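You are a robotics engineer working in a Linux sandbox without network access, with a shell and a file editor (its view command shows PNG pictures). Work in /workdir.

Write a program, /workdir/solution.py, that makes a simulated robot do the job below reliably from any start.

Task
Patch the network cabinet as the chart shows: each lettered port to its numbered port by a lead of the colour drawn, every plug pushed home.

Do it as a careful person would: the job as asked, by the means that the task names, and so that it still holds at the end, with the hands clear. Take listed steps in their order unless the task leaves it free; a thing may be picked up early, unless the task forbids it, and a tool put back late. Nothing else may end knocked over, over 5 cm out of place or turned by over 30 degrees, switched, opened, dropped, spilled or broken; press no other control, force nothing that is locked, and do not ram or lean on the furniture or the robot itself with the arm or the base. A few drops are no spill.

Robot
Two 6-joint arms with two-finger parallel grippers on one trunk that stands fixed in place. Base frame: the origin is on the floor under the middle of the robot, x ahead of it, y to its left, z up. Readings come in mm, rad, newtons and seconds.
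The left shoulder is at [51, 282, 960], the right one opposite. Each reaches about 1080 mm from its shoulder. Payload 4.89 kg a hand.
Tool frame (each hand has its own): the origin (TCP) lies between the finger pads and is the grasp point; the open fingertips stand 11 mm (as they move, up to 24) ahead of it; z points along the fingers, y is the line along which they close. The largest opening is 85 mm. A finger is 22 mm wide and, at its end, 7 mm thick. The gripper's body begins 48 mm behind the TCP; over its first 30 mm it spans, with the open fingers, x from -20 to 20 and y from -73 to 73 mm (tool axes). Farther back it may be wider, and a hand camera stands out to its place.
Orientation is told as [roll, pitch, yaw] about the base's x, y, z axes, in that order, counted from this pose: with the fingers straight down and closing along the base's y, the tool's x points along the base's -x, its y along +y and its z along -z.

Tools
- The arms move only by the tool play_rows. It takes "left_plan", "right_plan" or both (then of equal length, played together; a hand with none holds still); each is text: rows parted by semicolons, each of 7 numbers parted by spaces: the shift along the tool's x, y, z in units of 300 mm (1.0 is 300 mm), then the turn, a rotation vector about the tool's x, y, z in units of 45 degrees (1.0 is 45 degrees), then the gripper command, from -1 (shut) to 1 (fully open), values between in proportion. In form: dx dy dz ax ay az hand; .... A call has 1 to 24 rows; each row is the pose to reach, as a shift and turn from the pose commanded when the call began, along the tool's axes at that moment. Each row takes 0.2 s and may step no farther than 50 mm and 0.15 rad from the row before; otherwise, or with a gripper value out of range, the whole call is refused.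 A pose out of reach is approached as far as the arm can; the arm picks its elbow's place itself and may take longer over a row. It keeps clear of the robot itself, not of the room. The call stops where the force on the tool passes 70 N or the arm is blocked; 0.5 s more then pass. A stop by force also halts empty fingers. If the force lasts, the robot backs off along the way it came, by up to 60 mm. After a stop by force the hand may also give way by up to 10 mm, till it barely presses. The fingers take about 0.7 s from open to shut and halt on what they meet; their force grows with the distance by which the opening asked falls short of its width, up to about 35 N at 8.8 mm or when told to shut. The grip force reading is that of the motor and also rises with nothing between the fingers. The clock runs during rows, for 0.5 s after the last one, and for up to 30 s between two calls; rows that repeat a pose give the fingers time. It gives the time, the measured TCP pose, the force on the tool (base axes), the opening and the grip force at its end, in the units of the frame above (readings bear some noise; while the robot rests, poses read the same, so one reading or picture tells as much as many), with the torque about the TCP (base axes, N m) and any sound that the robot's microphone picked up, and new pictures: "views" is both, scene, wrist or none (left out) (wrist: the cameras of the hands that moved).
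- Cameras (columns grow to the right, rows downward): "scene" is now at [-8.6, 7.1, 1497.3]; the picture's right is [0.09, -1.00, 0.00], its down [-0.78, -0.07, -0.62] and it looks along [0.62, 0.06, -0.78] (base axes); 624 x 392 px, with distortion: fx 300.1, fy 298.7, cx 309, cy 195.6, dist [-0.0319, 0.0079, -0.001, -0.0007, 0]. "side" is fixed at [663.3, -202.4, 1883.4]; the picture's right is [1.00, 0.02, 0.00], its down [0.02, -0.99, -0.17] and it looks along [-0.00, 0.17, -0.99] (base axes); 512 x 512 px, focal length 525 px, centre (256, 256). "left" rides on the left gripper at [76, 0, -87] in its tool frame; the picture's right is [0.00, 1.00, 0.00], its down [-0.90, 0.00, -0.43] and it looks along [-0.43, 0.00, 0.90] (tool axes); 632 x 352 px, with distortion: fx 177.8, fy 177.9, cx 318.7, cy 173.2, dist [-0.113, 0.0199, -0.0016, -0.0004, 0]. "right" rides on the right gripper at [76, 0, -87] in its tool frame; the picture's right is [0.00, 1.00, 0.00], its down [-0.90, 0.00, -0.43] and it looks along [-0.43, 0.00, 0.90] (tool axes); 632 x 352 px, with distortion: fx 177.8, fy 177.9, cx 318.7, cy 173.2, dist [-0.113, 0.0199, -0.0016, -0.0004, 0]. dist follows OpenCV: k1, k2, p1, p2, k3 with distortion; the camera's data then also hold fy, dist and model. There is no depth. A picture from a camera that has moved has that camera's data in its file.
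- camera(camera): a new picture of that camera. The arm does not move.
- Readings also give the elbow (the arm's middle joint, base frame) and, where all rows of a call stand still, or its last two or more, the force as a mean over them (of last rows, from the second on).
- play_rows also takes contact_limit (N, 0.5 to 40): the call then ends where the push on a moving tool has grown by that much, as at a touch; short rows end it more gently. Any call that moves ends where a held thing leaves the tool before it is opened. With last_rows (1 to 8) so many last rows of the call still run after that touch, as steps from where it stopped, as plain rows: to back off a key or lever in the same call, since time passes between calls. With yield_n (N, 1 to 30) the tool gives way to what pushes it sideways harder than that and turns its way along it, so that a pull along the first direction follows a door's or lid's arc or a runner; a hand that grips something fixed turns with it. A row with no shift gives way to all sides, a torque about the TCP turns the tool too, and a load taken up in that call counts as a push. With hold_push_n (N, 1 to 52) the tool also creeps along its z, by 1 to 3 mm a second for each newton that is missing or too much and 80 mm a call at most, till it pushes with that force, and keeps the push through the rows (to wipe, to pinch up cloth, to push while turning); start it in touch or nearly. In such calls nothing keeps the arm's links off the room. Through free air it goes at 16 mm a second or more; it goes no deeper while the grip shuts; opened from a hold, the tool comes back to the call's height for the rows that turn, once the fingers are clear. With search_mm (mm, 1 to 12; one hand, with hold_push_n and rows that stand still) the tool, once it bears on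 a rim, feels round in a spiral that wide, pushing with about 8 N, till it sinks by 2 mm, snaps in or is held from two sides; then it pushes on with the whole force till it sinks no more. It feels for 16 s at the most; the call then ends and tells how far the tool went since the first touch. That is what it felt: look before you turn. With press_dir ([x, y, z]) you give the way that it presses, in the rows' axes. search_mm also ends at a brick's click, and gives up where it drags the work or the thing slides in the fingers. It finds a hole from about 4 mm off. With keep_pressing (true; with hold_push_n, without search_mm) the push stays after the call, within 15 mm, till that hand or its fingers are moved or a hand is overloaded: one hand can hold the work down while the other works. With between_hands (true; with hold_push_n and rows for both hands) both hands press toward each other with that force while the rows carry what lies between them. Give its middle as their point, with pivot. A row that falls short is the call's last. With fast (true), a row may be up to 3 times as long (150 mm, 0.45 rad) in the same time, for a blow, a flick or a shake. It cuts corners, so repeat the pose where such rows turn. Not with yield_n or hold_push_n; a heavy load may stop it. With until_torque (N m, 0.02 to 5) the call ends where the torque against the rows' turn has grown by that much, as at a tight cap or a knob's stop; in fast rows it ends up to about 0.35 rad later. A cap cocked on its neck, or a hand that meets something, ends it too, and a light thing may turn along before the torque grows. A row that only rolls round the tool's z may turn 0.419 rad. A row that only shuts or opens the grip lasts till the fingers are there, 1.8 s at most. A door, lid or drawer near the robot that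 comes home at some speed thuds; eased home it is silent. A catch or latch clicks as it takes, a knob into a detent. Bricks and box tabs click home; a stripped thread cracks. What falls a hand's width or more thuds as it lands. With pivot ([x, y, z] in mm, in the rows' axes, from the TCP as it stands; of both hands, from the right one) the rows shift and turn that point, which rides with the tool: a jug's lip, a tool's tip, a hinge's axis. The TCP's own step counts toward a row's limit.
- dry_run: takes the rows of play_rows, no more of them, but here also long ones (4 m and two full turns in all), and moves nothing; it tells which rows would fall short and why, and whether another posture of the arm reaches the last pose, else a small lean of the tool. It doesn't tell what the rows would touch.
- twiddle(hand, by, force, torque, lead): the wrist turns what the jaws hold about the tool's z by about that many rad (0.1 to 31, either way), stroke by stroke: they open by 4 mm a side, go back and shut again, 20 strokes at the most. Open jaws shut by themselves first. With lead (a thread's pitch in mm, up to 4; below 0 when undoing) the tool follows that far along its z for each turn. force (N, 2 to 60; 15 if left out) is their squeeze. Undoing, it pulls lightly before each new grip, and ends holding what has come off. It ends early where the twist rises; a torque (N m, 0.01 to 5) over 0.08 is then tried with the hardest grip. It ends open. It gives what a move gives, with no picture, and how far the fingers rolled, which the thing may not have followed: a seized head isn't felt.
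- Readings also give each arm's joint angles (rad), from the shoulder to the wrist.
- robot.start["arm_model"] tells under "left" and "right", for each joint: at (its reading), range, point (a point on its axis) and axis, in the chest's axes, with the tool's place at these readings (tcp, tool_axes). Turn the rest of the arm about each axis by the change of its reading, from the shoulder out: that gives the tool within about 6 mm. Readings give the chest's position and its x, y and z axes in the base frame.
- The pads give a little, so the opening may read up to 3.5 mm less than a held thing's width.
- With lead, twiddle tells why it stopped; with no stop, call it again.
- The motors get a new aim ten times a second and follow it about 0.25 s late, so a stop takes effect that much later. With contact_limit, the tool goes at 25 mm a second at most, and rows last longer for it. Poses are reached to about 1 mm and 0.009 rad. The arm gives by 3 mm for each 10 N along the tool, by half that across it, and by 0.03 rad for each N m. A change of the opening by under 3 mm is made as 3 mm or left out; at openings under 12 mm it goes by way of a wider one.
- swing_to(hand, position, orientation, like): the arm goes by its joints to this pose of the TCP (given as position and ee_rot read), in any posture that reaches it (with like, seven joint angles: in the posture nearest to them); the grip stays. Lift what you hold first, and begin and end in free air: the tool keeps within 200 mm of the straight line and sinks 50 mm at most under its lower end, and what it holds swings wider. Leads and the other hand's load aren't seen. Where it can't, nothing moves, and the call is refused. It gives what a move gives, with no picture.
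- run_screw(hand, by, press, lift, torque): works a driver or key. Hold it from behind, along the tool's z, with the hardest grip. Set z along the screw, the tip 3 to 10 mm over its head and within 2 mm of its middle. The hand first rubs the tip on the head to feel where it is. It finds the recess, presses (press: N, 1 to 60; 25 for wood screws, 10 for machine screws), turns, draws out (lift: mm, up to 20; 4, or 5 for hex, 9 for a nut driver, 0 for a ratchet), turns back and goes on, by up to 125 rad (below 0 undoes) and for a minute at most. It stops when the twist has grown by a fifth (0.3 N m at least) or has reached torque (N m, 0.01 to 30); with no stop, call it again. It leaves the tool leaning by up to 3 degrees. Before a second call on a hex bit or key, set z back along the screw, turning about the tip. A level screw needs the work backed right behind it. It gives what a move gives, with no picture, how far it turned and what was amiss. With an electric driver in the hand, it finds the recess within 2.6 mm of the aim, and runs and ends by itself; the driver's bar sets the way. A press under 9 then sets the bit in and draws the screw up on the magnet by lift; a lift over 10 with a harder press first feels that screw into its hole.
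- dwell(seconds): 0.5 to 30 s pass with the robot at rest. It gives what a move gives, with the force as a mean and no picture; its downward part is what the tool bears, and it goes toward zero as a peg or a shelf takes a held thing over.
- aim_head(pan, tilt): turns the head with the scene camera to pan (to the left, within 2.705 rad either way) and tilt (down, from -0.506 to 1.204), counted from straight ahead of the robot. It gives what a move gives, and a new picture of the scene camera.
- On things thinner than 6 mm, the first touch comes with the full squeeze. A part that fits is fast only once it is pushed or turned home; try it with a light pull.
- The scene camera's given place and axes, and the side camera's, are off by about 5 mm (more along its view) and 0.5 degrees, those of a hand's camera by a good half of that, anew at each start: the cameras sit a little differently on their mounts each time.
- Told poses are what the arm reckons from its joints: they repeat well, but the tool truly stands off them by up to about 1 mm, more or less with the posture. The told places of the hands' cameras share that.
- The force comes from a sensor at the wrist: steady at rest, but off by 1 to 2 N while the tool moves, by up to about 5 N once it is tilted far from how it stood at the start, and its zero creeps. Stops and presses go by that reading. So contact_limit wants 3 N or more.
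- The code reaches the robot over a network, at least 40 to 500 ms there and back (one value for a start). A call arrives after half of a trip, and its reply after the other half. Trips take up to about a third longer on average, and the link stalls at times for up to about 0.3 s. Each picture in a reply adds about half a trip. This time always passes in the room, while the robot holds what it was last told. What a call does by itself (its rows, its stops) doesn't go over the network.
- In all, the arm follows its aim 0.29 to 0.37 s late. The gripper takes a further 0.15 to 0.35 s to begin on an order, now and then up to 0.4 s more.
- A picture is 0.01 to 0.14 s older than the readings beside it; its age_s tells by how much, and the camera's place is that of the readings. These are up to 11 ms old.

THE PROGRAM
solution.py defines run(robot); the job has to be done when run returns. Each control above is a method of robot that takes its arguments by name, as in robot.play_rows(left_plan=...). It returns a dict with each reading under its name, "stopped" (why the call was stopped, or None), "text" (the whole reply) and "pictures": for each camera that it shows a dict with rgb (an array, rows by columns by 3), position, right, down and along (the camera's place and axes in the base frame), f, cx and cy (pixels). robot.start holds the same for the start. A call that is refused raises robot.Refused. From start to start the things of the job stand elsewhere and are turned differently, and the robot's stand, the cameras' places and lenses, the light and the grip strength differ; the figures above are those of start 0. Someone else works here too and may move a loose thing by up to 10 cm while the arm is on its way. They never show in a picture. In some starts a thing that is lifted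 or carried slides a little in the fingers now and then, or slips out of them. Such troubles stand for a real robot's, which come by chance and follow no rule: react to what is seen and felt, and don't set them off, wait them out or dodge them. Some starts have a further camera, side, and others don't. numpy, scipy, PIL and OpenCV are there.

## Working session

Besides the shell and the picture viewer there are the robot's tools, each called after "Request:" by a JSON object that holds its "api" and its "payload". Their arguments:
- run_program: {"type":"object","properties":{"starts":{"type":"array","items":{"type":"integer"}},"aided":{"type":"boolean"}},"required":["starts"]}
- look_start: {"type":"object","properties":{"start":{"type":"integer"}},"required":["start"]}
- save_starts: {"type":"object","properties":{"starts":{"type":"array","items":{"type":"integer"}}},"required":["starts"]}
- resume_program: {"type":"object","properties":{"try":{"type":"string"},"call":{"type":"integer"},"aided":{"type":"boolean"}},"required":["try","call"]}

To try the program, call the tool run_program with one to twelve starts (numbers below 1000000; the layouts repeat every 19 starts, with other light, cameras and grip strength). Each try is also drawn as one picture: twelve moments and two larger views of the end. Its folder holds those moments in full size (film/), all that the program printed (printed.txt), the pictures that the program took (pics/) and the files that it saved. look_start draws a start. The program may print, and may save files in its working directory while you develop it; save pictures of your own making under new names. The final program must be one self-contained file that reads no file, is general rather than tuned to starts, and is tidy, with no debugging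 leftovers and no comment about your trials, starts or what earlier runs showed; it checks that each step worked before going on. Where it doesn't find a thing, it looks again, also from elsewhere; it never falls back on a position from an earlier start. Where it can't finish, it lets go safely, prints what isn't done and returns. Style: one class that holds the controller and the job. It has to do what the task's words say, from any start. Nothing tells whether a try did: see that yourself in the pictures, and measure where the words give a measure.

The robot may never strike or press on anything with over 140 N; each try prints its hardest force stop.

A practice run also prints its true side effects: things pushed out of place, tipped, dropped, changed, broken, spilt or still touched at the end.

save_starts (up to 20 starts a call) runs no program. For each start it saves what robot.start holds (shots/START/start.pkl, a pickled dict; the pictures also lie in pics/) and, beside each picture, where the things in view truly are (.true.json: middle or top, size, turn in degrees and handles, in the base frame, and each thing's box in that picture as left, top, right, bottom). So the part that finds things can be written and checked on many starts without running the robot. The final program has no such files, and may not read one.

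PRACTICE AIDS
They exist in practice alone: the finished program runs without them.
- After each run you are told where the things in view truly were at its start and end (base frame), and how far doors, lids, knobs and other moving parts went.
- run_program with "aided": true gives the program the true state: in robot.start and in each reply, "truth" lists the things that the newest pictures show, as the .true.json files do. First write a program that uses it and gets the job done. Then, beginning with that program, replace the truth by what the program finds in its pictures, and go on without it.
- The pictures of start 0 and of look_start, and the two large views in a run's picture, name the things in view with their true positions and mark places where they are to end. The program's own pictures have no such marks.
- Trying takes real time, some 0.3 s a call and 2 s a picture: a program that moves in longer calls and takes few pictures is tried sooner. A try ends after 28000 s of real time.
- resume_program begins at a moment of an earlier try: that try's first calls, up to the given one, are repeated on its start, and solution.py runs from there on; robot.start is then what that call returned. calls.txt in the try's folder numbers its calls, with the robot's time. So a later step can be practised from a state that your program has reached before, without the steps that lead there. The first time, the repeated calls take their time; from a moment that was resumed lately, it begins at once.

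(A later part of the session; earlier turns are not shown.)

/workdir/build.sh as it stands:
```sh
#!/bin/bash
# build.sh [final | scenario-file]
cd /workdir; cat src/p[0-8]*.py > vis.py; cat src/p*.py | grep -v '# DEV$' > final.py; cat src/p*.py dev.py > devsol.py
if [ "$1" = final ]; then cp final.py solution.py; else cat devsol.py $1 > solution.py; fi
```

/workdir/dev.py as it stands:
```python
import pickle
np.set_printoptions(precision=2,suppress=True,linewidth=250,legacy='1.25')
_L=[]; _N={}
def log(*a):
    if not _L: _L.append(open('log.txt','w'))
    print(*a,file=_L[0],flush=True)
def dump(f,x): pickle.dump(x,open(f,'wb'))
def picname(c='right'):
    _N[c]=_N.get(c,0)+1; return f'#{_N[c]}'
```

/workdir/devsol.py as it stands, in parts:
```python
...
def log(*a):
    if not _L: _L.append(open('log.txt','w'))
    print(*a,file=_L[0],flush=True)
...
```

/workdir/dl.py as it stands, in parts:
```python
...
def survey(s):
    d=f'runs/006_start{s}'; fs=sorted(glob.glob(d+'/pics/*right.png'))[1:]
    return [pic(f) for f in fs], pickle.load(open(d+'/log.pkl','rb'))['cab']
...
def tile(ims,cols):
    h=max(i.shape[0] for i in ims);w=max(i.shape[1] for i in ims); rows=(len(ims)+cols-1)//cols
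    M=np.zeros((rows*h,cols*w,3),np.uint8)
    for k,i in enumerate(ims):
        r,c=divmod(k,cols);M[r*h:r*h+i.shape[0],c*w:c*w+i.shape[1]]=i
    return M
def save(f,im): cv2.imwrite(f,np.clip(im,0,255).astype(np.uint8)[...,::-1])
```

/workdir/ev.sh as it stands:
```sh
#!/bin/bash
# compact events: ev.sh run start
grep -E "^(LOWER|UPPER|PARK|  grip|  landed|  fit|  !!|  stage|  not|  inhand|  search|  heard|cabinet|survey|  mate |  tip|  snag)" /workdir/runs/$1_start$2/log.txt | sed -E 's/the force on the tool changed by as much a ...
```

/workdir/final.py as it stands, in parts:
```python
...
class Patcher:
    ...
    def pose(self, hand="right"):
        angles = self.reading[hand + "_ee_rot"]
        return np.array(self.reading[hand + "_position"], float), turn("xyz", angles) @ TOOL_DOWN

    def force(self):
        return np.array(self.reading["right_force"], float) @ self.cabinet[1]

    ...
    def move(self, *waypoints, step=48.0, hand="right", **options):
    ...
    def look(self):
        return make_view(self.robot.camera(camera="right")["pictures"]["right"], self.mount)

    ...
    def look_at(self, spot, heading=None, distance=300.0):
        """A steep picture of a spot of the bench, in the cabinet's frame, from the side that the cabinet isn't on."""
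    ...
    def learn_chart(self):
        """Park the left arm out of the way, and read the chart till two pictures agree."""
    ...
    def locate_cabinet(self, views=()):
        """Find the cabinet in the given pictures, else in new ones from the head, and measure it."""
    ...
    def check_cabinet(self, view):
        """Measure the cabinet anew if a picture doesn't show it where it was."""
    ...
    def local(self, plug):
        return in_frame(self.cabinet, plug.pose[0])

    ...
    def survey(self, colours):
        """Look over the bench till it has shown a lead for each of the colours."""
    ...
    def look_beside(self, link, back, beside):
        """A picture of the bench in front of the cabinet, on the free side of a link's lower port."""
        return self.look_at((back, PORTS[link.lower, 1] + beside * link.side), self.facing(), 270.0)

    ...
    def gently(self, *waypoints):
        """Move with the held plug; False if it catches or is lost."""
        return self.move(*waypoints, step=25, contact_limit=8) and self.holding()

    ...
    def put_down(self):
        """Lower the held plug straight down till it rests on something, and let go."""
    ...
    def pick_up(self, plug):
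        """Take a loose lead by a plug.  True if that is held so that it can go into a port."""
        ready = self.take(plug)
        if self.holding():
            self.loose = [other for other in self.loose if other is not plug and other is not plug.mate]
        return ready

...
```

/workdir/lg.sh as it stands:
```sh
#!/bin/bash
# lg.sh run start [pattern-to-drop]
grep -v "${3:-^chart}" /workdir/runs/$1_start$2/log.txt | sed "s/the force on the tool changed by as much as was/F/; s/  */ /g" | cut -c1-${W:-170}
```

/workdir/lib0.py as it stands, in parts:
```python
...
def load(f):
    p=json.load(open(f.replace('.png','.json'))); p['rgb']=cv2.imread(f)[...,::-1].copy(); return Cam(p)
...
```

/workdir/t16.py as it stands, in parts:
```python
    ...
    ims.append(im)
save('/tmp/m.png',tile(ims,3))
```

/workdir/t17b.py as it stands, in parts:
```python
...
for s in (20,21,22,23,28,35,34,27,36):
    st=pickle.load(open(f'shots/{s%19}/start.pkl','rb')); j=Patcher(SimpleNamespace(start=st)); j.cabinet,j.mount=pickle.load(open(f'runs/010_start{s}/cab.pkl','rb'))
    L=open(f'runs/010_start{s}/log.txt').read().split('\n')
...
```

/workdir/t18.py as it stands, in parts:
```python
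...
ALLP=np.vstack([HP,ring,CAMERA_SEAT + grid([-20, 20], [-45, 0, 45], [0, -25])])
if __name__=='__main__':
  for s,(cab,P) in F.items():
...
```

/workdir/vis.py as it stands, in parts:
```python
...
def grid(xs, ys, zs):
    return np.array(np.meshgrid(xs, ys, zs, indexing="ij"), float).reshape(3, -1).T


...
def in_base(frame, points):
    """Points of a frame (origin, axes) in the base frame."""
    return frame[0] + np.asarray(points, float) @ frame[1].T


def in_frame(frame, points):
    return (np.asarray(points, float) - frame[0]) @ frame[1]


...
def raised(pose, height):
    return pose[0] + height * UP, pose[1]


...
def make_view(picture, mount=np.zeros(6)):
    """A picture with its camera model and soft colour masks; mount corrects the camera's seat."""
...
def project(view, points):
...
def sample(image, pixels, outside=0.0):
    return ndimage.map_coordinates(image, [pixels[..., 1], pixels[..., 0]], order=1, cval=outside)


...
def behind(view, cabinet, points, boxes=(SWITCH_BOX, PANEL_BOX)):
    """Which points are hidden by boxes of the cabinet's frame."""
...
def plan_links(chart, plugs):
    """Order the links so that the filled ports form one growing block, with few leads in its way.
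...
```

```bash
cd /workdir && cat > top.py <<'E'
# top-down mosaics in the cabinet frame from survey pictures
from vis import *; from dl import *; import sys
def pics(r):
    d='runs/'+r.replace('_','_start'); return d,sorted(glob.glob(d+'/pics/*right.png'),key=lambda f:int(f.split('/')[-1].split('_')[0]))
def view(r,n):
    d,L=pics(r); cab,m=pickle.load(open(d+'/cab.pkl','rb')); return make_view(pic(L[n]),m),cab
def mosaic(r,ns,xs=(-260,330),ys=(-460,460),res=1.2):
    P=grid(np.arange(xs[1],xs[0],-res),np.arange(ys[1],ys[0],-res),[3]); h=len(np.arange(xs[1],xs[0],-res))
    best=np.full(len(P),1e9); out=np.zeros((len(P),3))
    for n in ns:
        v,cab=view(r,n); B=in_base(cab,P); px=project(v,B); d=np.linalg.norm(B-v.position,axis=1)
        ok=(px[:,0]>0)&(px[:,0]<631)&(px[:,1]>0)&(px[:,1]<195+.75*np.maximum(abs(px[:,0]-318)-95,0))&(px[:,1]<351)&~behind(v,cab,B)&(d<best)
        out[ok]=np.stack([sample(v.rgb[...,c],px[ok]) for c in range(3)],-1); best[ok]=d[ok]
    im=out.reshape(h,-1,3).astype(np.uint8); cv2.putText(im,f"{r} L{int(r.split('_')[1])%19}",(5,20),0,.6,(255,255,0),2); return im
if __name__=='__main__':
    save('/tmp/m.png',tile([mosaic(r,range(5,10),res=1.45) for r in sys.argv[1:]],3))
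E
python3 top.py 013_57 012_20 013_59 013_61 013_62 013_63 013_65 013_66 013_68 012_32 013_71 013_72 013_73 013_75
```

```text
(no output)
```

View /tmp/m.png

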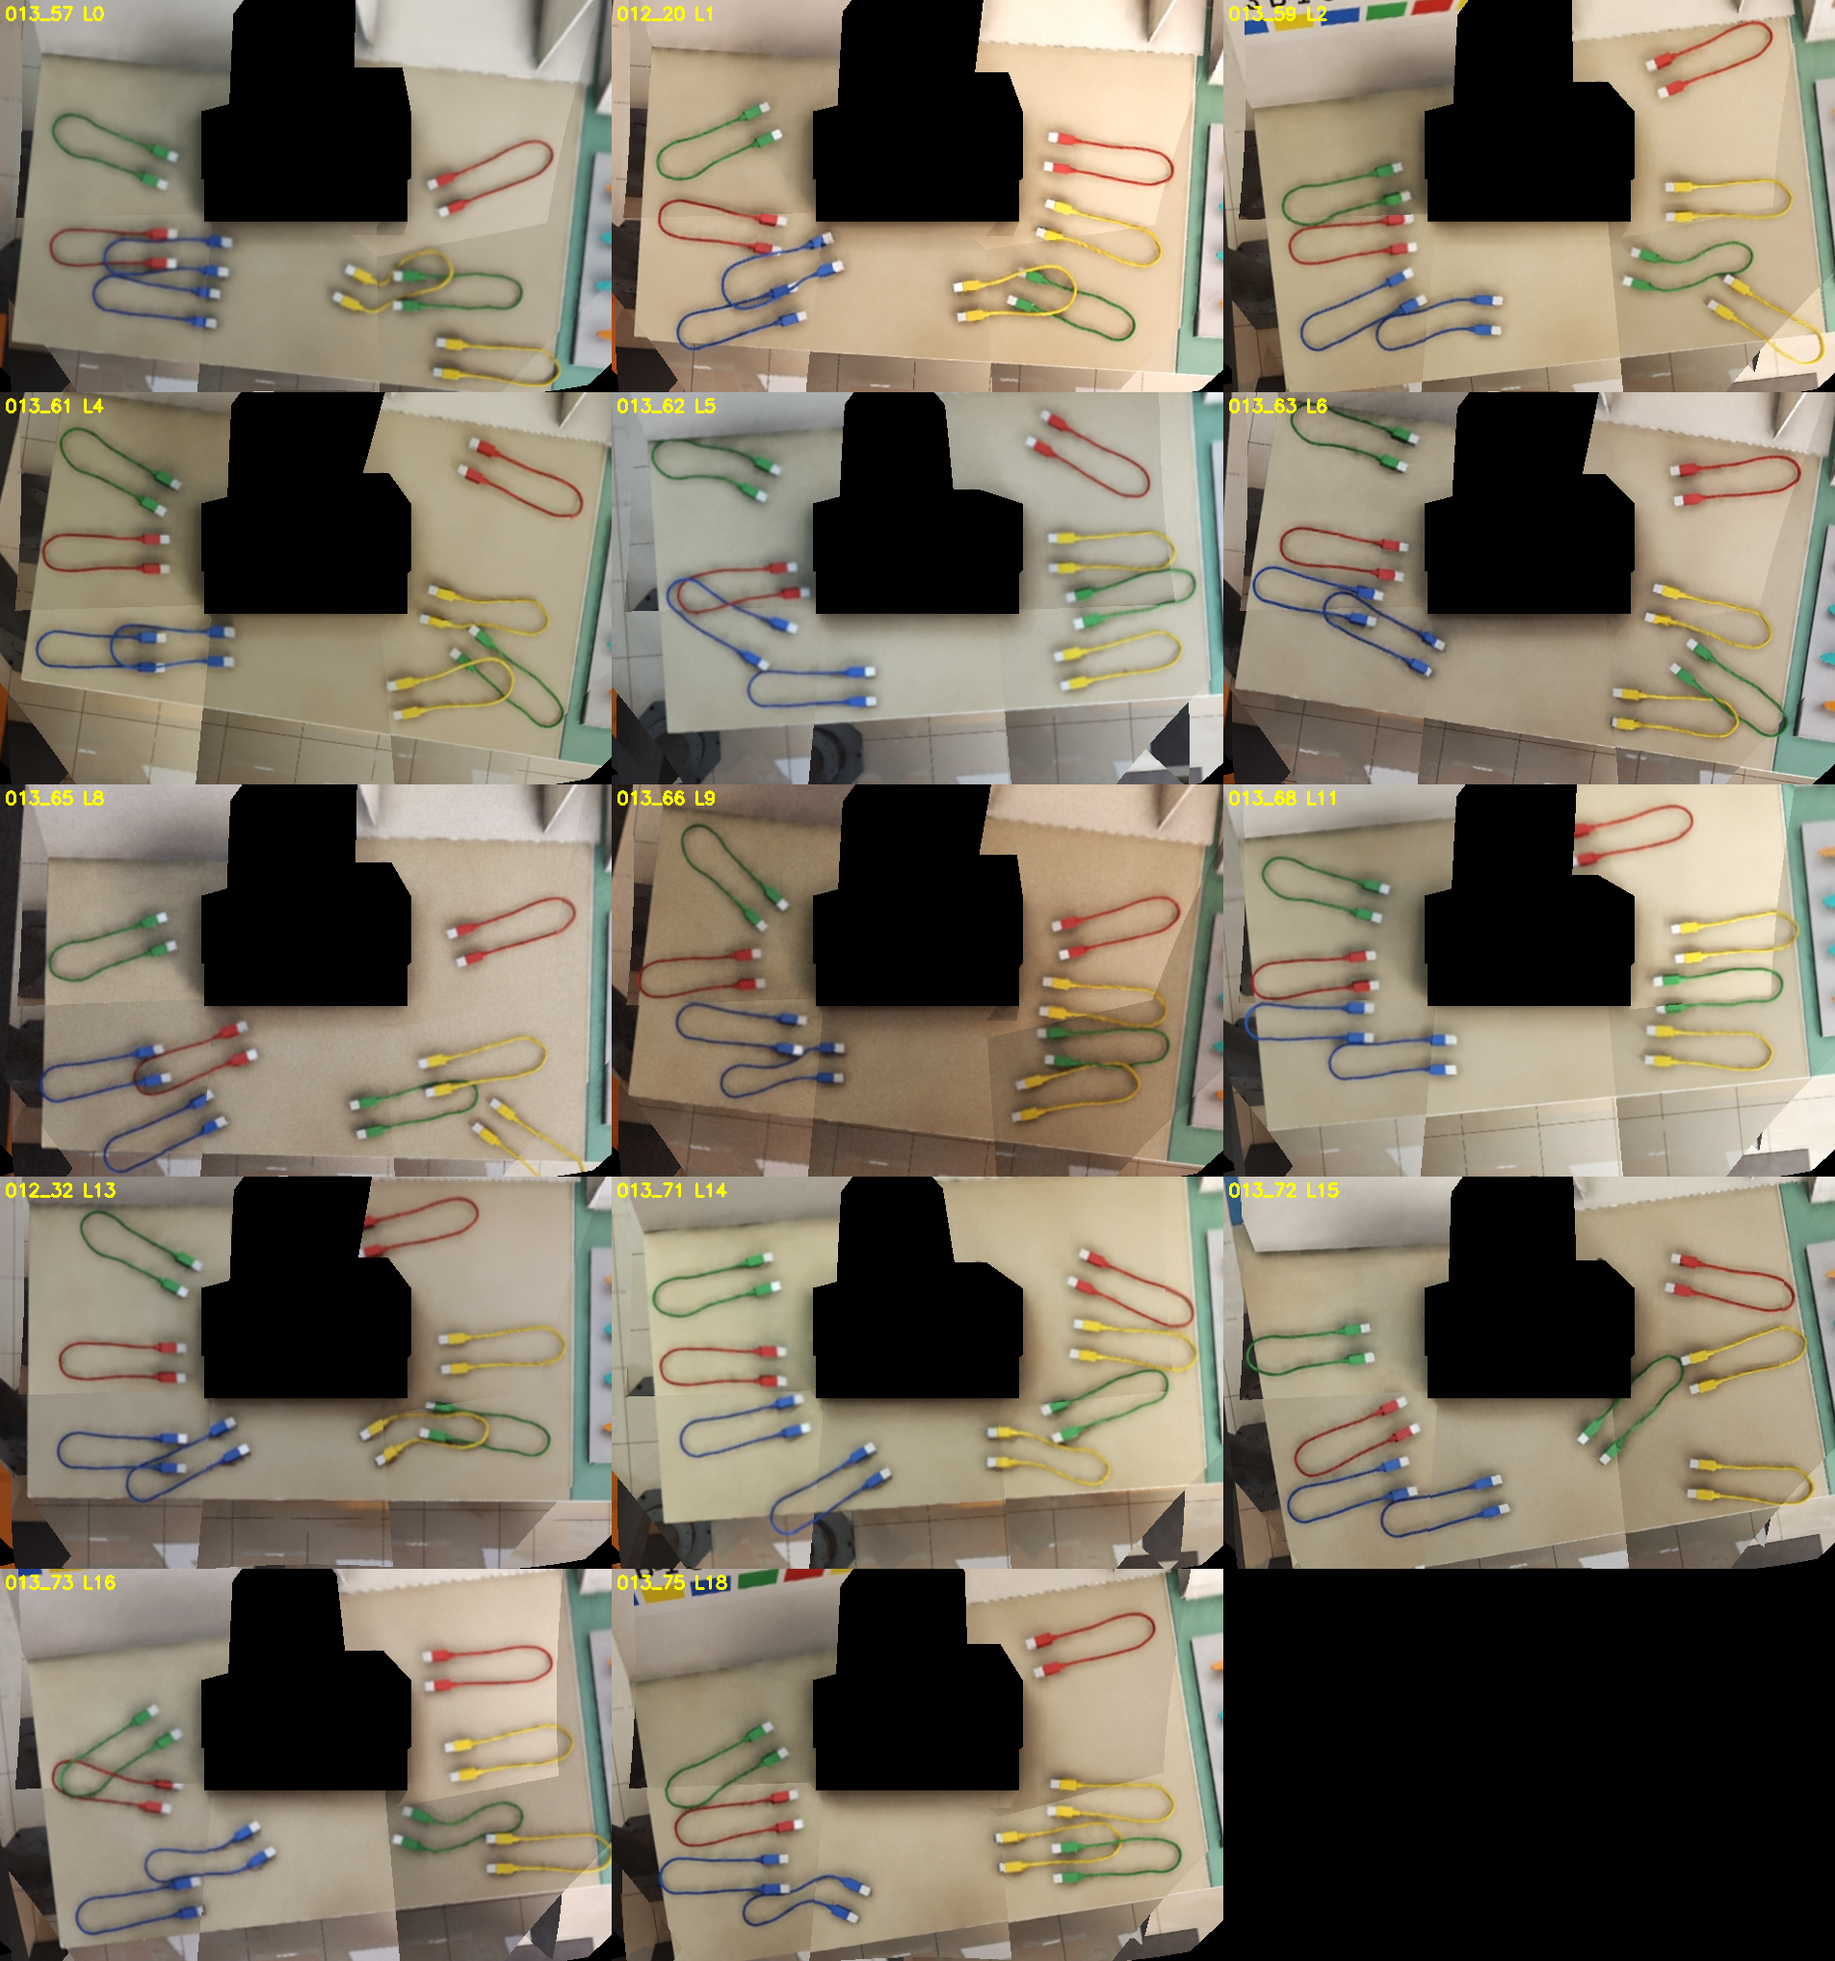

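```bash
cd /workdir && W=300 ./ev.sh 013 57 | sed -n '2,/LOWER 4/p'; echo; W=300 ./ev.sh 013 62 | sed -n '/LOWER 3/,/LOWER 4/p;/LOWER 6/p'
```

```text
LOWER 1 blue -1 42.0; fit [-77.4 139.9 5.3] [0.05 -0.01 -1.68] 0.21; grip 14 a-4 l0.15 T sh-0 c0.0; inhand [-0.96 0.75] tilt 0.018 0.33; landed -111 -79 -1.73 1 F; landed -153 -87 -1.73 1 F; landed -48 24 -0.51 1 F; stage -1 [-65 40.]; mate 3 39;
LOWER 1 blue -1 164.9; fit [-63.4 78.8 5.2] [0.03 -0.02 0.05] 0.17; grip 14 a-4 l0.15 T sh0.3 c0.0; inhand [-0.23 1 ] tilt 0.018 0.32; landed -110 -79 -1.73 1 F; landed -154 -87 -1.73 1 F; landed -52 114 -0.34 1 0.0;
UPPER 10 254.5; fit [-48.4 -37.4 7.4] [-0.01 0.13 -0.53] 0.18; grip 14 a-4 l0.17 T sh-0.1 c0.0; inhand [-2.47 -0.08] tilt 0.039 0.71; search [7 -0.5 2.2] None;
LOWER 2 blue -1 322.1; fit [-109.4 152.2 5.8] [0.04 0 -1.7 ] 0.18; grip 14 a-4 l0.15 T sh0.1 c0.0; inhand [-0.41 1.07] tilt 0.031 0.33; landed -57 98 0.01 1 0.0;
UPPER 8 412.6; fit [-53.1 -55.6 5.9] [0.04 -0.02 -0.46] 0.2; !! F at [-60 -53 33.]; grip 20.6 a-4 l0.15 T sh6.6 c0.0;
UPPER 8 433.0; fit [-53 -55.5 6 ] [0.05 -0.01 -0.45] 0.19; grip 14 a6 l0.15 F sh-0.1 c0.0; !! F at [-67 -100 38.];
UPPER 8 471.7; fit [-78.6 -121.6 7.8] [0.06 0.15 -0.62] 0.24; !! F at [-82 -120 31.]; grip 14 a-4 l0.15 T sh4.3 c0.07; !! F at [-77 -76 41.];
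UPPER 8 509.9; fit [-65.6 -76.1 17 ] [-0.11 0.02 -0.64] 0.24; grip 14 a6 l0.14 F sh-0.2 c0.0; !! F at [-66 -100 36.];
UPPER 8 547.4; fit [-79.6 -121.4 7.7] [0.07 0.15 -0.65] 0.24; !! F at [-82 -119 31.]; grip 14 a-4 l0.16 T sh4.2 c0.07; !! F at [-77 -75 41.];
UPPER 8 585.5; fit [-65.4 -76.5 16.3] [-0.01 0.04 -0.62] 0.27; grip 14.3 a6 l0.15 F sh0.4 c0.0; !! F at [-67 -100 36.];
UPPER 8 622.8; fit [-79.6 -121.5 7.5] [0.08 0.15 -0.66] 0.25; !! F at [-82 -119 31.]; grip 14 a-4 l0.14 T sh4.5 c0.08; !! F at [-77 -76 41.];
UPPER 8 661.2; fit [-64.4 -76.1 15.8] [-0.16 0.06 -0.64] 0.25; grip 14 a-4 l0.13 T sh0.4 c0.12; inhand [0.75 0.22] tilt 0.134 0.75;
LOWER 3 red -1 713.8; fit [20.1 -224.5 5.1] [0.01 -0.04 1.97] 0.11; grip 14 a-4 skew 0.25 l-0.29 F sh-0.4 c0.0; stage -1 [61 237.]; mate 41 -71; mate 13 -39; !! F at [85 230 31.];
LOWER 3 red -1 803.5; fit [-21.9 222.2 6 ] [0 0.01 -1.6 ] 0.15; grip 14 a-4 l0.15 T sh0.1 c0.0; inhand [-0.28 0.69] tilt -0.029 0.43; landed -30 90 0.18 1 0.02;
UPPER 12 896.2; fit [-29.6 -82.3 7.4] [-0.01 0.13 0 ] 0.24; grip 14 a-4 l0.13 T sh-0.3 c0.0; inhand [0.66 -0.43] tilt -0.077 0.72;
LOWER 4 green -1 946.2; fit [-130.4 -159 5.9] [-0 -0.03 1.55] 0.25; grip 14 a-4 l0.15 T sh0.7 c0.17; inhand [-0.39 0.97] tilt 0.02 0.45; landed -49 116 0.01 0.97 0.0;

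LOWER 3 red -1 406.1; fit [53 185.8 6.5] [0.05 0.09 -1.04] 0.29; !! F at [51 189 38.]; grip 21.2 a6 l0.39 F sh12 c0.04;
LOWER 3 red -1 433.9; fit [53.4 185.5 5.5] [0.01 0.08 -1.04] 0.28; !! F at [49 193 38.]; grip 20.8 a-4 l0.19 T sh11.5 c0.19;
LOWER 3 red -1 460.9; fit [52.6 187 7.4] [0.03 0.09 -1.03] 0.29; grip 3.2 a-46 l0.17 F sh0.6 c0.0; stage -1 [-65 -120.];
LOWER 3 red -1 531.1; fit [-63 -92.2 4.9] [0.06 0.07 0.09] 0.42; grip 3.2 a-46 l0.15 F sh0.9 c0.0; stage -1 [-65 -120.];
LOWER 3 red -1 597.4; fit [-65.1 -93.2 5.1] [0.08 0.07 0.06] 0.4; grip 14 a-22 l0.15 F sh-0.1 c0.01; stage -1 [-65 -120.]; mate 7 -40;
LOWER 3 red -1 662.6; fit [-64.5 -94.5 5.8] [0.04 0.16 -0.02] 0.28; grip 14 a-4 l0.16 T sh-0.1 c0.0; inhand [0.45 0.6 ] tilt 0.111 0.4; landed -41 120 -0.31 1 0.0; search [4.4 -0.2 -3.8] None; stage -1 [-65 -120.]; mate 15 -44;
LOWER 3 red -1 802.0; fit [-64.8 -95.1 6.2] [0 0.15 0.01] 0.25; grip 14 a-4 l0.15 T sh0.2 c0.0; inhand [0.08 0.78] tilt 0.155 0.41; landed -38 136 -0.31 1 0.0; !! it sank and bears again, or is held from two sid at [-27 14 51.]; search [4.2 -0.3 -3.7] None; stage -1 [-65 -120.]; mate 16 -44;
LOWER 3 red -1 938.2; fit [-65.7 -95.7 7.1] [0.02 0.19 0.01] 0.25; grip 14 a-4 l0.15 T sh-0.2 c0.0; inhand [0.87 0.74] tilt 0.027 0.46; landed -36 120 -0.31 1 0.0; !! it sank and bears again, or is held from two sid at [-27 14 52.]; search [4.1 -0.3 -2.8] None; stage -1 [-65 -120.]; mate 17 -46;
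LOWER 3 red -1 1070.3; fit [-64.6 -96.2 7 ] [0.01 0.19 -0 ] 0.26; grip 14 a-4 l0.16 T sh0.1 c0.0; inhand [0.87 0.42] tilt 0.02 0.45; landed -37 153 -0.49 0.93 0.0; !! it sank and bears again, or is held from two sid at [-28 14 52.]; search [3.6 -0.3 -2.8] None; stage -1 [-65 -120.]; mate 19 -45;
LOWER 3 red -1 1207.6; fit [-66 -96 7.5] [0.01 0.19 0.01] 0.27; grip 14 a-4 l0.15 T sh-0.5 c0.0; inhand [0.26 0.6 ] tilt 0.116 0.37; landed -37 122 -0.31 1 0.0; !! it sank and bears again, or is held from two sid at [-27 14 53.]; search [4.1 -0.4 -1.8] None; stage -1 [-65 -120.]; mate 16 -44;
LOWER 3 red -1 1340.2; fit [-65.4 -96.1 7.3] [0.02 0.2 0 ] 0.27; grip 14 a-4 l0.17 T sh-0.4 c0.0; inhand [0.37 0.42] tilt 0.125 0.37; landed -35 138 -0.31 1 0.0; !! it sank and bears again, or is held from two sid at [-27 14 52.]; search [4 -0.3 -2.4] None;
UPPER 12 1434.6; fit [-35.4 -122.7 6 ] [0.02 0.06 -0.47] 0.29; grip 14 a-4 l0.15 T sh-0.3 c0.0; inhand [1.27 0.16] tilt -0.154 0.62;
LOWER 4 green -1 1479.7; fit [-14.1 -260.9 5.9] [-0.01 -0.02 1.81] 0.2; grip 14 a-4 l0.15 T sh-0.2 c0.0; inhand [-0.3 0.18] tilt 0.085 0.39; landed -52 112 -0.31 0.96 0.0;
LOWER 6 red -1 1872.3; fit [243.9 -189.6 6.1] [0.02 -0.03 1.07] 0.1; grip 14 a-4 skew -0.5 l0.41 F sh-0.7 c0.0; stage -1 [182 255.]; mate 9 -28; !! F at [211 255 31.];
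LOWER 6 red -1 1950.6; fit [206.7 239.7 6.8] [0.04 0.13 -2.01] 0.18; grip 14 a-4 l0.16 T sh-0.3 c0.0; inhand [-0.71 0.34] tilt 0.08 0.41; landed -45 126 -0.31 0.86 0.22; stage -1 [182 255.]; !! F at [-61 -147 176.]; snag; !! F at [-61 -177 46.]; !! F at [-61 -176 36.];
LOWER 6 red -1 2047.8; fit [-47.7 -166.4 11.1] [0.06 0.24 -0.04] 0.21; grip 14 a-4 l0.16 T sh-0 c0.1; !! F at [-49 -164 150.]; snag; !! F at [-51 -239 37.]; stage -1 [-64 -233.];
LOWER 6 red -1 2093.8; fit [-49.9 -238.5 8.2] [0.01 0.18 -0.21] 0.31; grip 2.8 a-46 l0.15 F sh0.4 c0.0; stage 1 [-64 -233.]; mate 13 -40;
LOWER 6 red -1 2162.7; fit [-88.4 -239 8.6] [-0.02 0.16 1.78] 0.18; grip 14 a-4 l0.16 T sh-0.2 c0.0; inhand [0.9 0.6] tilt -0.006 0.4; landed -40 132 -0.31 0.91 0.01;
```

```bash
cd /workdir && grep -v 'track\|zone' runs/013_start62/log.txt | sed -n '/LOWER 3 red -1 531/,/LOWER 3 red -1 938/p' | tr -s ' ' | cut -c1-130 | tr '\n' '|'; echo; grep -A14 'LOWER 3 red -1 1340' runs/013_start62/log.txt | tail -3;  grep -B4 'UPPER 12' runs/013_start62/log.txt; ./lg.sh 013 57 | sed -n '/UPPER 8 412/,/UPPER 8 547/p' | grep pic | tr '\n' '|'; grep -h -B3 'stage -1.0 \[182' runs/013_start62/log.txt | grep pic
```

```text
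LOWER 3 red -1 531.1| pic #54 [ -61. -135. 183.]| pic #55 [-62. -35. 183.]| pic #56 [ -95. -121. 213.]| cand [ -58. -110.] 0.88 side 1.0 (True, 0.0, 0.39) True| cand [-62. -93.] 0.86 side -1.0 (True, 0.0, 0.39) True| pic #57 [ -69. -173. 112.]| pic #58 [-72. -93. 86.]| fit [-63. -92.2 4.9] [0.06 0.07 0.09] 0.42| grip 3.2 along -46 skew 0.0 [-45.7 0. 26.8] 0.15 False short 0.9 crowd 0.0| stage -1.0 [ -65. -120.]| pic #59 [-114. -121. 80.]|LOWER 3 red -1 597.4| pic #60 [ -62. -135. 183.]| pic #61 [-62. -35. 183.]| pic #62 [-107. -85. 213.]| cand [ -60. -112.] 0.9 side 1.0 (True, 0.0, 0.35) True| cand [-65. -95.] 0.83 side -1.0 (True, 0.0, 0.38) True| pic #63 [ -71. -175. 111.]| pic #64 [-74. -95. 86.]| fit [-65.1 -93.2 5.1] [0.08 0.07 0.06] 0.4| grip 14.0 along -22 skew 0.0 [-21.3 0. 23.7] 0.15 False short -0.1 crowd 0.01| stage -1.0 [ -65. -120.]| pic #65 [ -89. -120. 81.]| mate 7 -40|LOWER 3 red -1 662.6| pic #66 [ -62. -135. 183.]| pic #67 [-62. -35. 182.]| pic #68 [-104. -74. 213.]| cand [-65. -96.] 0.9 side -1.0 (True, 0.0, 0.01) True| cand [ -57. -161.] 0.93 side 1.0 (True, 0.0, 0.0) True| pic #69 [ -86. -174. 111.]| pic #70 [-74. -95. 86.]| fit [-64.5 -94.5 5.8] [ 0.04 0.16 -0.02] 0.28| grip 14.0 along -4 skew 0.0 [-3.6 0. 19.2] 0.16 True short -0.1 crowd 0.0| pic #71 [-55. 15. 53.]| inhand [0.45 0.6 ] tilt 0.111 0.4| landed -41 120 -0.31 1.0 0.0| push -2:1 1:1 1:10 [ 0.6 -0.3 -0.3] [-10. 0. 2.] False| search [ 4.4 -0.2 -3.8] None| push 5:9 5:15 5:18 6:21 6:25 6:27 6:33 [ 5.7 -0.1 -3.7] [-33. 1. 2.] False| stage -1.0 [ -65. -120.]| pic #72 [ -71. -120. 79.]| mate 15 -44|LOWER 3 red -1 802.0| pic #73 [ -62. -136. 183.]| pic #74 [-62. -36. 183.]| pic #75 [-105. -85. 213.]| cand [-66. -96.] 0.88 side -1.0 (True, 0.0, 0.01) True| cand [ -50. -165.] 0.91 side 1.0 (True,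 0.0, 0.0) True| pic #76 [ -72. -177. 111.]| pic #77 [-75. -97. 86.]| fit [-64.8 -95.1 6.2] [0. 0.15 0.01] 0.25| grip 14.0 along -4 skew 0.0 [-4. 0. 19.5] 0.15 True short 0.2 crowd 0.0| pic #78 [-54. 15. 53.]| inhand [0.08 0.78] tilt 0.155 0.41| landed -38 136 -0.31 1.0 0.0| push -2:-0 1:1 1:10 1:16 [ 0.6 -0.7 -0.3] [-16. -1. 3.] False| !! stop it sank and bears again, or is held from two sid at [-27. 14. 51.] off [ 5. 5. -3.] 883.0| search [ 4.2 -0.3 -3.7] None| push 4:0 4:9 5:15 5:16 6:20 6:23 6:27 6:31 6:35 [ 6.2 -0.4 -4.1] [-35. 1. 2.] False| stage -1.0 [ -65. -120.]| pic #79 [ -71. -121. 78.]| mate 16 -44|LOWER 3 red -1 938.2|
  pic #106 [-54.  15.  53.]
  inhand [0.37 0.42] tilt 0.125 0.37
  landed -35 138 -0.31 1.0 0.0
  push -2:0 0:3 0:12 [ 0.1 -0.5 -0.1] [-12.  -2.   2.] False
  !! stop it sank and bears again, or is held from two sid at [-27.  14.  52.] off [ 4.  5. -2.] 1417.8
  search [ 4.  -0.3 -2.4] None
  push 4:2 4:9 6:12 6:13 6:21 6:25 6:27 7:31 9:28 9:29 12:30 13:30 14:29 [14.2 -0.1 -1.9] [-29.  -1.   2.] True
UPPER 12 1434.6
 pic #36 [-62. -25. 183.]| pic #37 [-100. -121. 110.]| pic #38 [-61. -51. 86.]| pic #39 [-62. -25. 183.]| pic #40 [-101. -121. 111.]| pic #41 [-61. -51. 86.]| pic #42 [-62. -25. 183.]| pic #43 [-137. -177. 111.]| pic #44 [ -86. -116. 86.]| pic #45 [-62. -24. 183.]| pic #46 [-120. -135. 111.]| pic #47 [-69. -72. 86.]|  pic #145 [ 223. -190.   99.]
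  pic #152 [-53. -75.  53.]
```

```bash
cd /workdir && cat > pc.py <<'E'
# pc.py cols x0,y0,x1,y1 width run:n,n ... -> /tmp/m.png (crops)
import sys,glob; from PIL import Image,ImageDraw
cols=int(sys.argv[1]); b=tuple(map(int,sys.argv[2].split(','))); w=int(sys.argv[3]); h=w*(b[3]-b[1])//(b[2]-b[0]); T=[]
for a in sys.argv[4:]:
    r,ns=a.split(':'); d='runs/'+r.replace('_','_start'); L=sorted(glob.glob(d+'/pics/*right.png'),key=lambda f:int(f.split('/')[-1].split('_')[0]))
    for n in ns.split(','):
        im=Image.open(L[int(n)]).convert('RGB').crop(b).resize((w,h),Image.BICUBIC); ImageDraw.Draw(im).text((3,3),f'{r} #{n}',fill=(255,255,0)); T.append(im)
W=Image.new('RGB',(cols*w,(len(T)+cols-1)//cols*h))
for i,im in enumerate(T): W.paste(im,(i%cols*w,i//cols*h))
W.save('/tmp/m.png')
E
python3 pc.py 3 130,0,510,280 520 013_62:56,70,71 013_57:38,42,44,45,47 013_62:153
```

```text
(no output)
```

View /tmp/m.png

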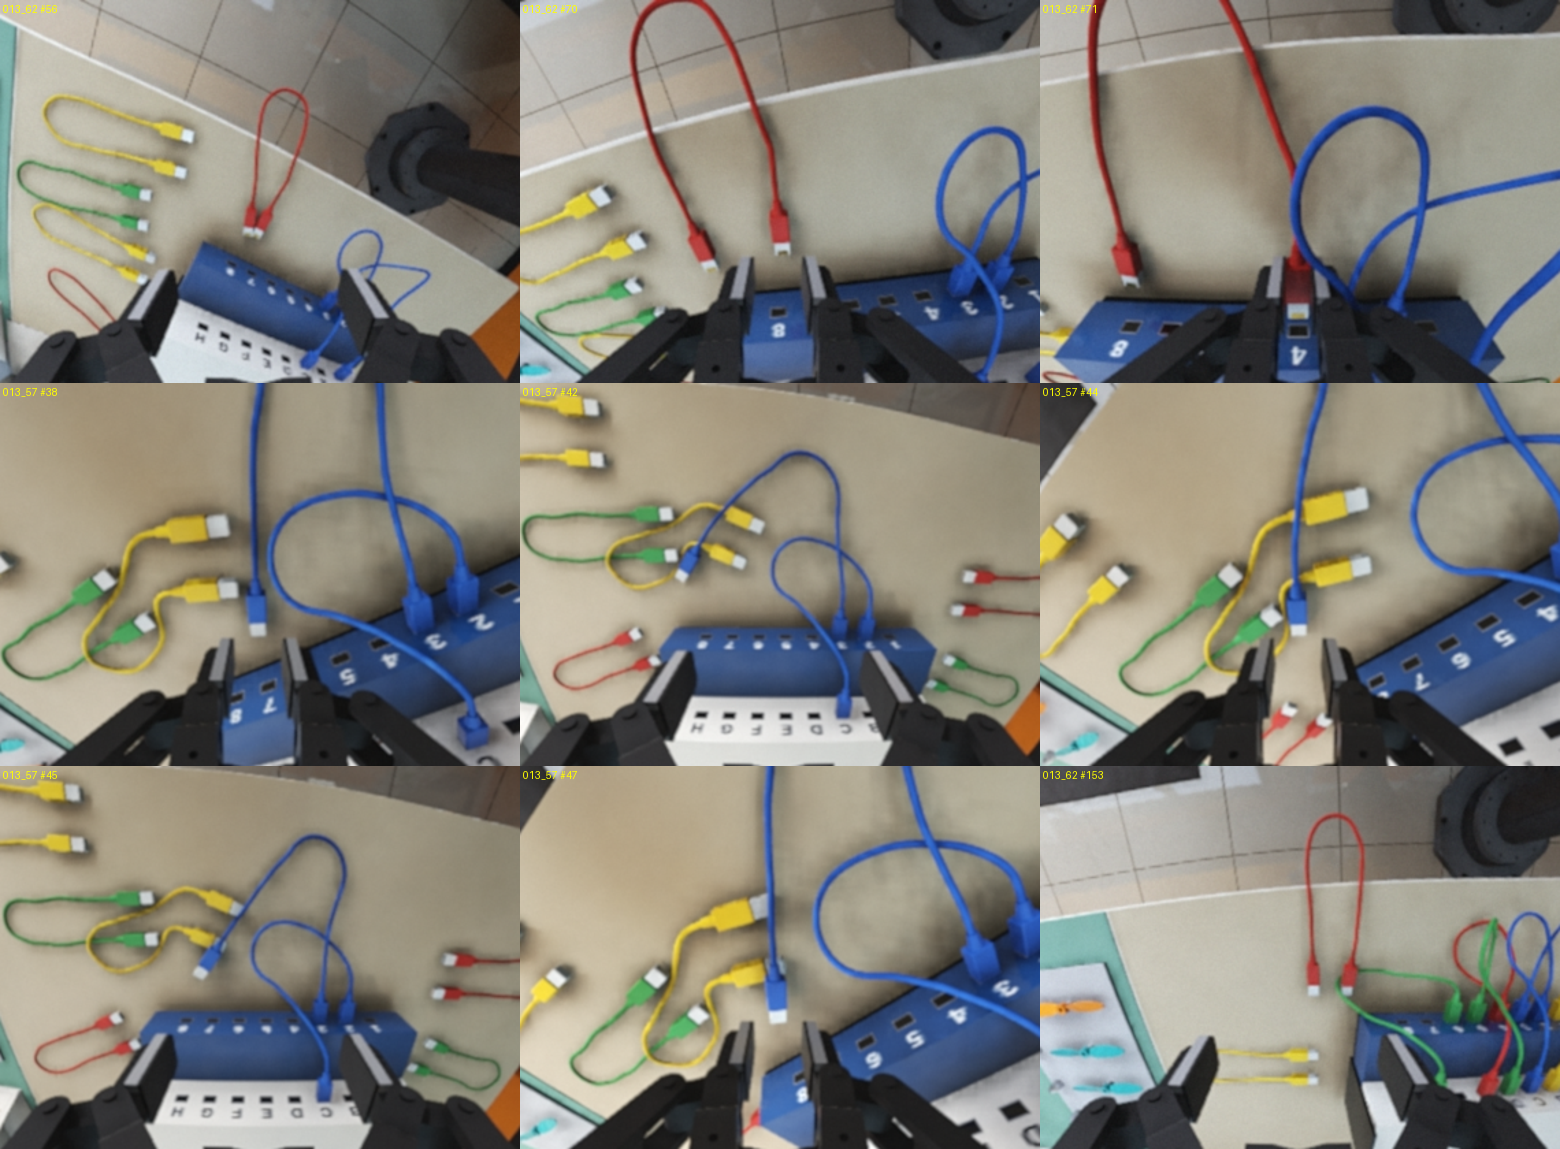

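```bash
cd /workdir && cat > ins.py <<'E'
import re,sys,glob,numpy as np
num=lambda s:[float(x) for x in re.findall(r'-?\d+\.?\d*(?:e-?\d+)?',s)]
R=[]
for run in sys.argv[1:]:
  for f in sorted(glob.glob(f'runs/{run}_start*/log.txt')):
    s=int(f.split('start')[1].split('/')[0]); L=open(f).read().split('\n')
    for i,l in enumerate(L):
        if l.startswith(('LOWER','UPPER')): up=l[0]=='U'
        if l.startswith('  fit'): fit=num(l)
        if l.startswith('  inhand'): ih=num(l); first=True
        if l.startswith('  push') and first:
            first=False; F=[float(x.split(':')[1]) for x in l.split('[')[0].split()[1:]]; t=num(l[l.index('['):])
            se=next((num(m.split('search')[1]) for m in L[i+1:i+3] if m.startswith('  search')),None)
            z=se[2] if se and len(se)>2 else t[2]+t[5]/3.3
            R.append((s,up,fit[2],fit[4],ih[0],ih[2],ih[3],z,max(F),se is not None,(se[1] if se and len(se)>2 else t[1]+t[4]/6)))
R=np.array(R); np.set_printoptions(precision=2,suppress=True,linewidth=200)
print(len(R),'searches',R[:,9].sum()); print('start up fitz pitch ahead tilt misfit z Fmax search y'); print(R[(R[:,9]>0)|(R[:,8]>24)])
for up in (0,1):
    Q=R[R[:,1]==up]; print('up',up,'z mean/sd',Q[:,7].mean().round(2),Q[:,7].std().round(2),'tilt',Q[:,5].mean().round(3),Q[:,5].std().round(3),'corr z~tilt',np.corrcoef(Q[:,5],Q[:,7])[0,1].round(2),'F',np.percentile(Q[:,8],[50,90]))
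    for a,b in ((-1,-.09),(-.09,.05),(.05,.09),(.09,.13),(.13,1)):
        P=Q[(Q[:,3]>=a)&(Q[:,3]<b)]
        if len(P): print('  pitch',a,b,len(P),'z',P[:,7].mean().round(2),P[:,7].std().round(2),'fitz',P[:,2].mean().round(1))
E
python3 ins.py 010 013
```

```text
298 searches 17.0
start up fitz pitch ahead tilt misfit z Fmax search y
[[22.    1.    5.9   0.02  1.42 -0.03  0.47  0.6  27.    0.   -1.9 ]
 [23.    1.    6.4   0.06  0.88 -0.07  0.24  2.9  28.    0.   -0.03]
 [25.    1.    7.5   0.15  1.44 -0.11  0.75 -1.8  11.    1.   -0.6 ]
 [25.    0.   15.2   0.4   1.65 -0.08  0.57  1.5  14.    1.   -0.5 ]
 [27.    0.    5.8   0.    0.53 -0.01  0.22 -0.2  11.    1.   -0.  ]
 [27.    0.    8.8  -0.09  1.62  0.12  0.86 -4.8  12.    1.    5.9 ]
 [28.    0.    6.2  -0.02 -1.65  0.16  0.26 -1.7  14.    1.    0.7 ]
 [28.    1.    6.8   0.   -1.29  0.13  0.26 -0.2  14.    1.    0.7 ]
 [31.    0.    6.2   0.02  0.76  0.01  0.32 -0.2  12.    1.    1.2 ]
 [31.    0.    5.7   0.01  0.66  0.    0.37  0.1  12.    1.    1.4 ]
 [57.    1.    7.4   0.13 -2.47  0.04  0.71  2.2  12.    1.   -0.5 ]
 [57.    1.    6.    0.05  0.51  0.01  0.66 -1.01 29.    0.   -0.77]
 [57.    0.    6.4   0.07  1.4  -0.09  0.46 -1.61 31.    0.   -1.43]
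 [61.    1.    6.9   0.08  0.7   0.06  0.79  1.1  27.    0.   -0.33]
 [62.    0.    5.8   0.16  0.45  0.11  0.4  -3.8  10.    1.   -0.2 ]
 [62.    0.    6.2   0.15  0.08  0.15  0.41 -3.7  16.    1.   -0.3 ]
 [62.    0.    7.1   0.19  0.87  0.03  0.46 -2.8  11.    1.   -0.3 ]
 [62.    0.    7.    0.19  0.87  0.02  0.45 -2.8  11.    1.   -0.3 ]
 [62.    0.    7.5   0.19  0.26  0.12  0.37 -1.8  13.    1.   -0.4 ]
 [62.    0.    7.3   0.2   0.37  0.12  0.37 -2.4  12.    1.   -0.3 ]
 [62.    0.    5.9  -0.02 -0.3   0.09  0.39 -0.9  25.    0.    0.07]
 [63.    1.    7.3   0.08  0.96 -0.02  0.7  -0.8  28.    0.   -1.2 ]
 [65.    0.    5.7  -0.01 -0.89  0.09  0.47 -1.3  14.    1.    0.4 ]
 [65.    0.    7.6   0.08  0.74 -0.05  0.46 -1.21 31.    0.    0.43]
 [66.    1.    6.8   0.09  1.16 -0.05  0.54  1.6  28.    0.   -0.67]
 [66.    0.    6.    0.09  0.21 -0.03  0.34 -0.6  25.    0.   -0.7 ]
 [73.    0.    6.3  -0.01  0.13  0.03  0.29  0.2  12.    1.    0.3 ]]
up 0 z mean/sd -0.35 0.81 tilt 0.023 0.042 corr z~tilt -0.49 F [14. 19.]
  pitch -0.09 0.05 124 z -0.26 0.6 fitz 6.0
  pitch 0.05 0.09 5 z -0.8 0.64 fitz 7.6
  pitch 0.09 0.13 5 z -0.38 0.54 fitz 10.2
  pitch 0.13 1 19 z -0.84 1.56 fitz 8.3
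up 1 z mean/sd -0.06 0.55 tilt 0.01 0.072 corr z~tilt -0.07 F [14.  21.6]
  pitch -0.09 0.05 124 z -0.08 0.36 fitz 5.8
  pitch 0.05 0.09 8 z -0.06 1.34 fitz 7.7
  pitch 0.09 0.13 4 z 0.38 0.85 fitz 7.4
  pitch 0.13 1 9 z 0.02 1.05 fitz 8.0
```

```bash
cd /workdir && grep -l "left the tool" runs/*/log.txt; grep -h "zone \[(" runs/013_start*/log.txt | cut -c1-120; grep -c . runs/013_start57/log.txt; cat > scen_drag.py <<'E'

def run(robot):
    j = Patcher(robot)
    chart = j.learn_chart()
    j.locate_cabinet([make_view(robot.start["pictures"][n]) for n in ("scene", "right", "left")])
    robot.aim_head(pan=0.0, tilt=0.85)
    j.survey([c for _, _, c in chart]); j.sites = [p.pose for p in j.loose]
    j.links = plan_links(chart, [(p.colour, j.local(p)) for p in j.loose])
    for c, x, y, mode in ((3, -117, -147, 0), (3, -117, -175, 0), (0, -43, 113, 0), (1, -55, -91, 1)):
        for p in list(j.loose):
            if p.colour == c and np.hypot(*(j.local(p)[:2] - [x, y])) < 7:
                log('LOWER', c, x, y)
                spot = in_frame(j.cabinet, in_base(p.pose, [-70, 0, 0]))
                j.look_at(spot)
                p.mate = None; j.pick_up(p); f0 = j.force()
                j.gently(raised(j.aim['right'], 12))
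                d = -j.cabinet[1][:, 0] if mode else p.pose[1][:, 0]
                for k in range(8):
                    a = j.aim['right']; ok = j.move((a[0] + 15 * d, a[1]), step=15, contact_limit=25); log(' F', (j.force() - f0).round(1))
                    if k % 2: j.look()
                    if np.linalg.norm(j.force() - f0) > 30: break
                j.put_down(); j.look_at(spot); j.check_cabinet(j.look_beside(j.links[0], -100, 50))
E
./build.sh scen_drag.py
```

```text
runs/008_start22/log.txt
runs/008_start33/log.txt
runs/009_start31/log.txt
  zone [(3, -125.0, -63.0)]
  zone [(3, -124.0, -64.0)]
  zone [(3, -125.0, -63.0), (3, -85.0, -83.0)]
  zone [(3, -121.0, -62.0), (3, -84.0, -82.0)]
  zone [(3, -122.0, -63.0), (3, -85.0, -83.0)]
  zone [(3, -122.0, -64.0), (3, -84.0, -83.0)]
  zone [(3, -89.0, -94.0), (3, -122.0, -65.0)]
  zone [(3, -89.0, -94.0), (3, -122.0, -65.0)]
  zone [(3, -90.0, -94.0), (3, -114.0, -64.0)]
  zone [(3, -15.0, -197.0)]
  zone [(3, -12.0, -201.0)]
  zone [(2, -18.0, 189.0)]
389
```

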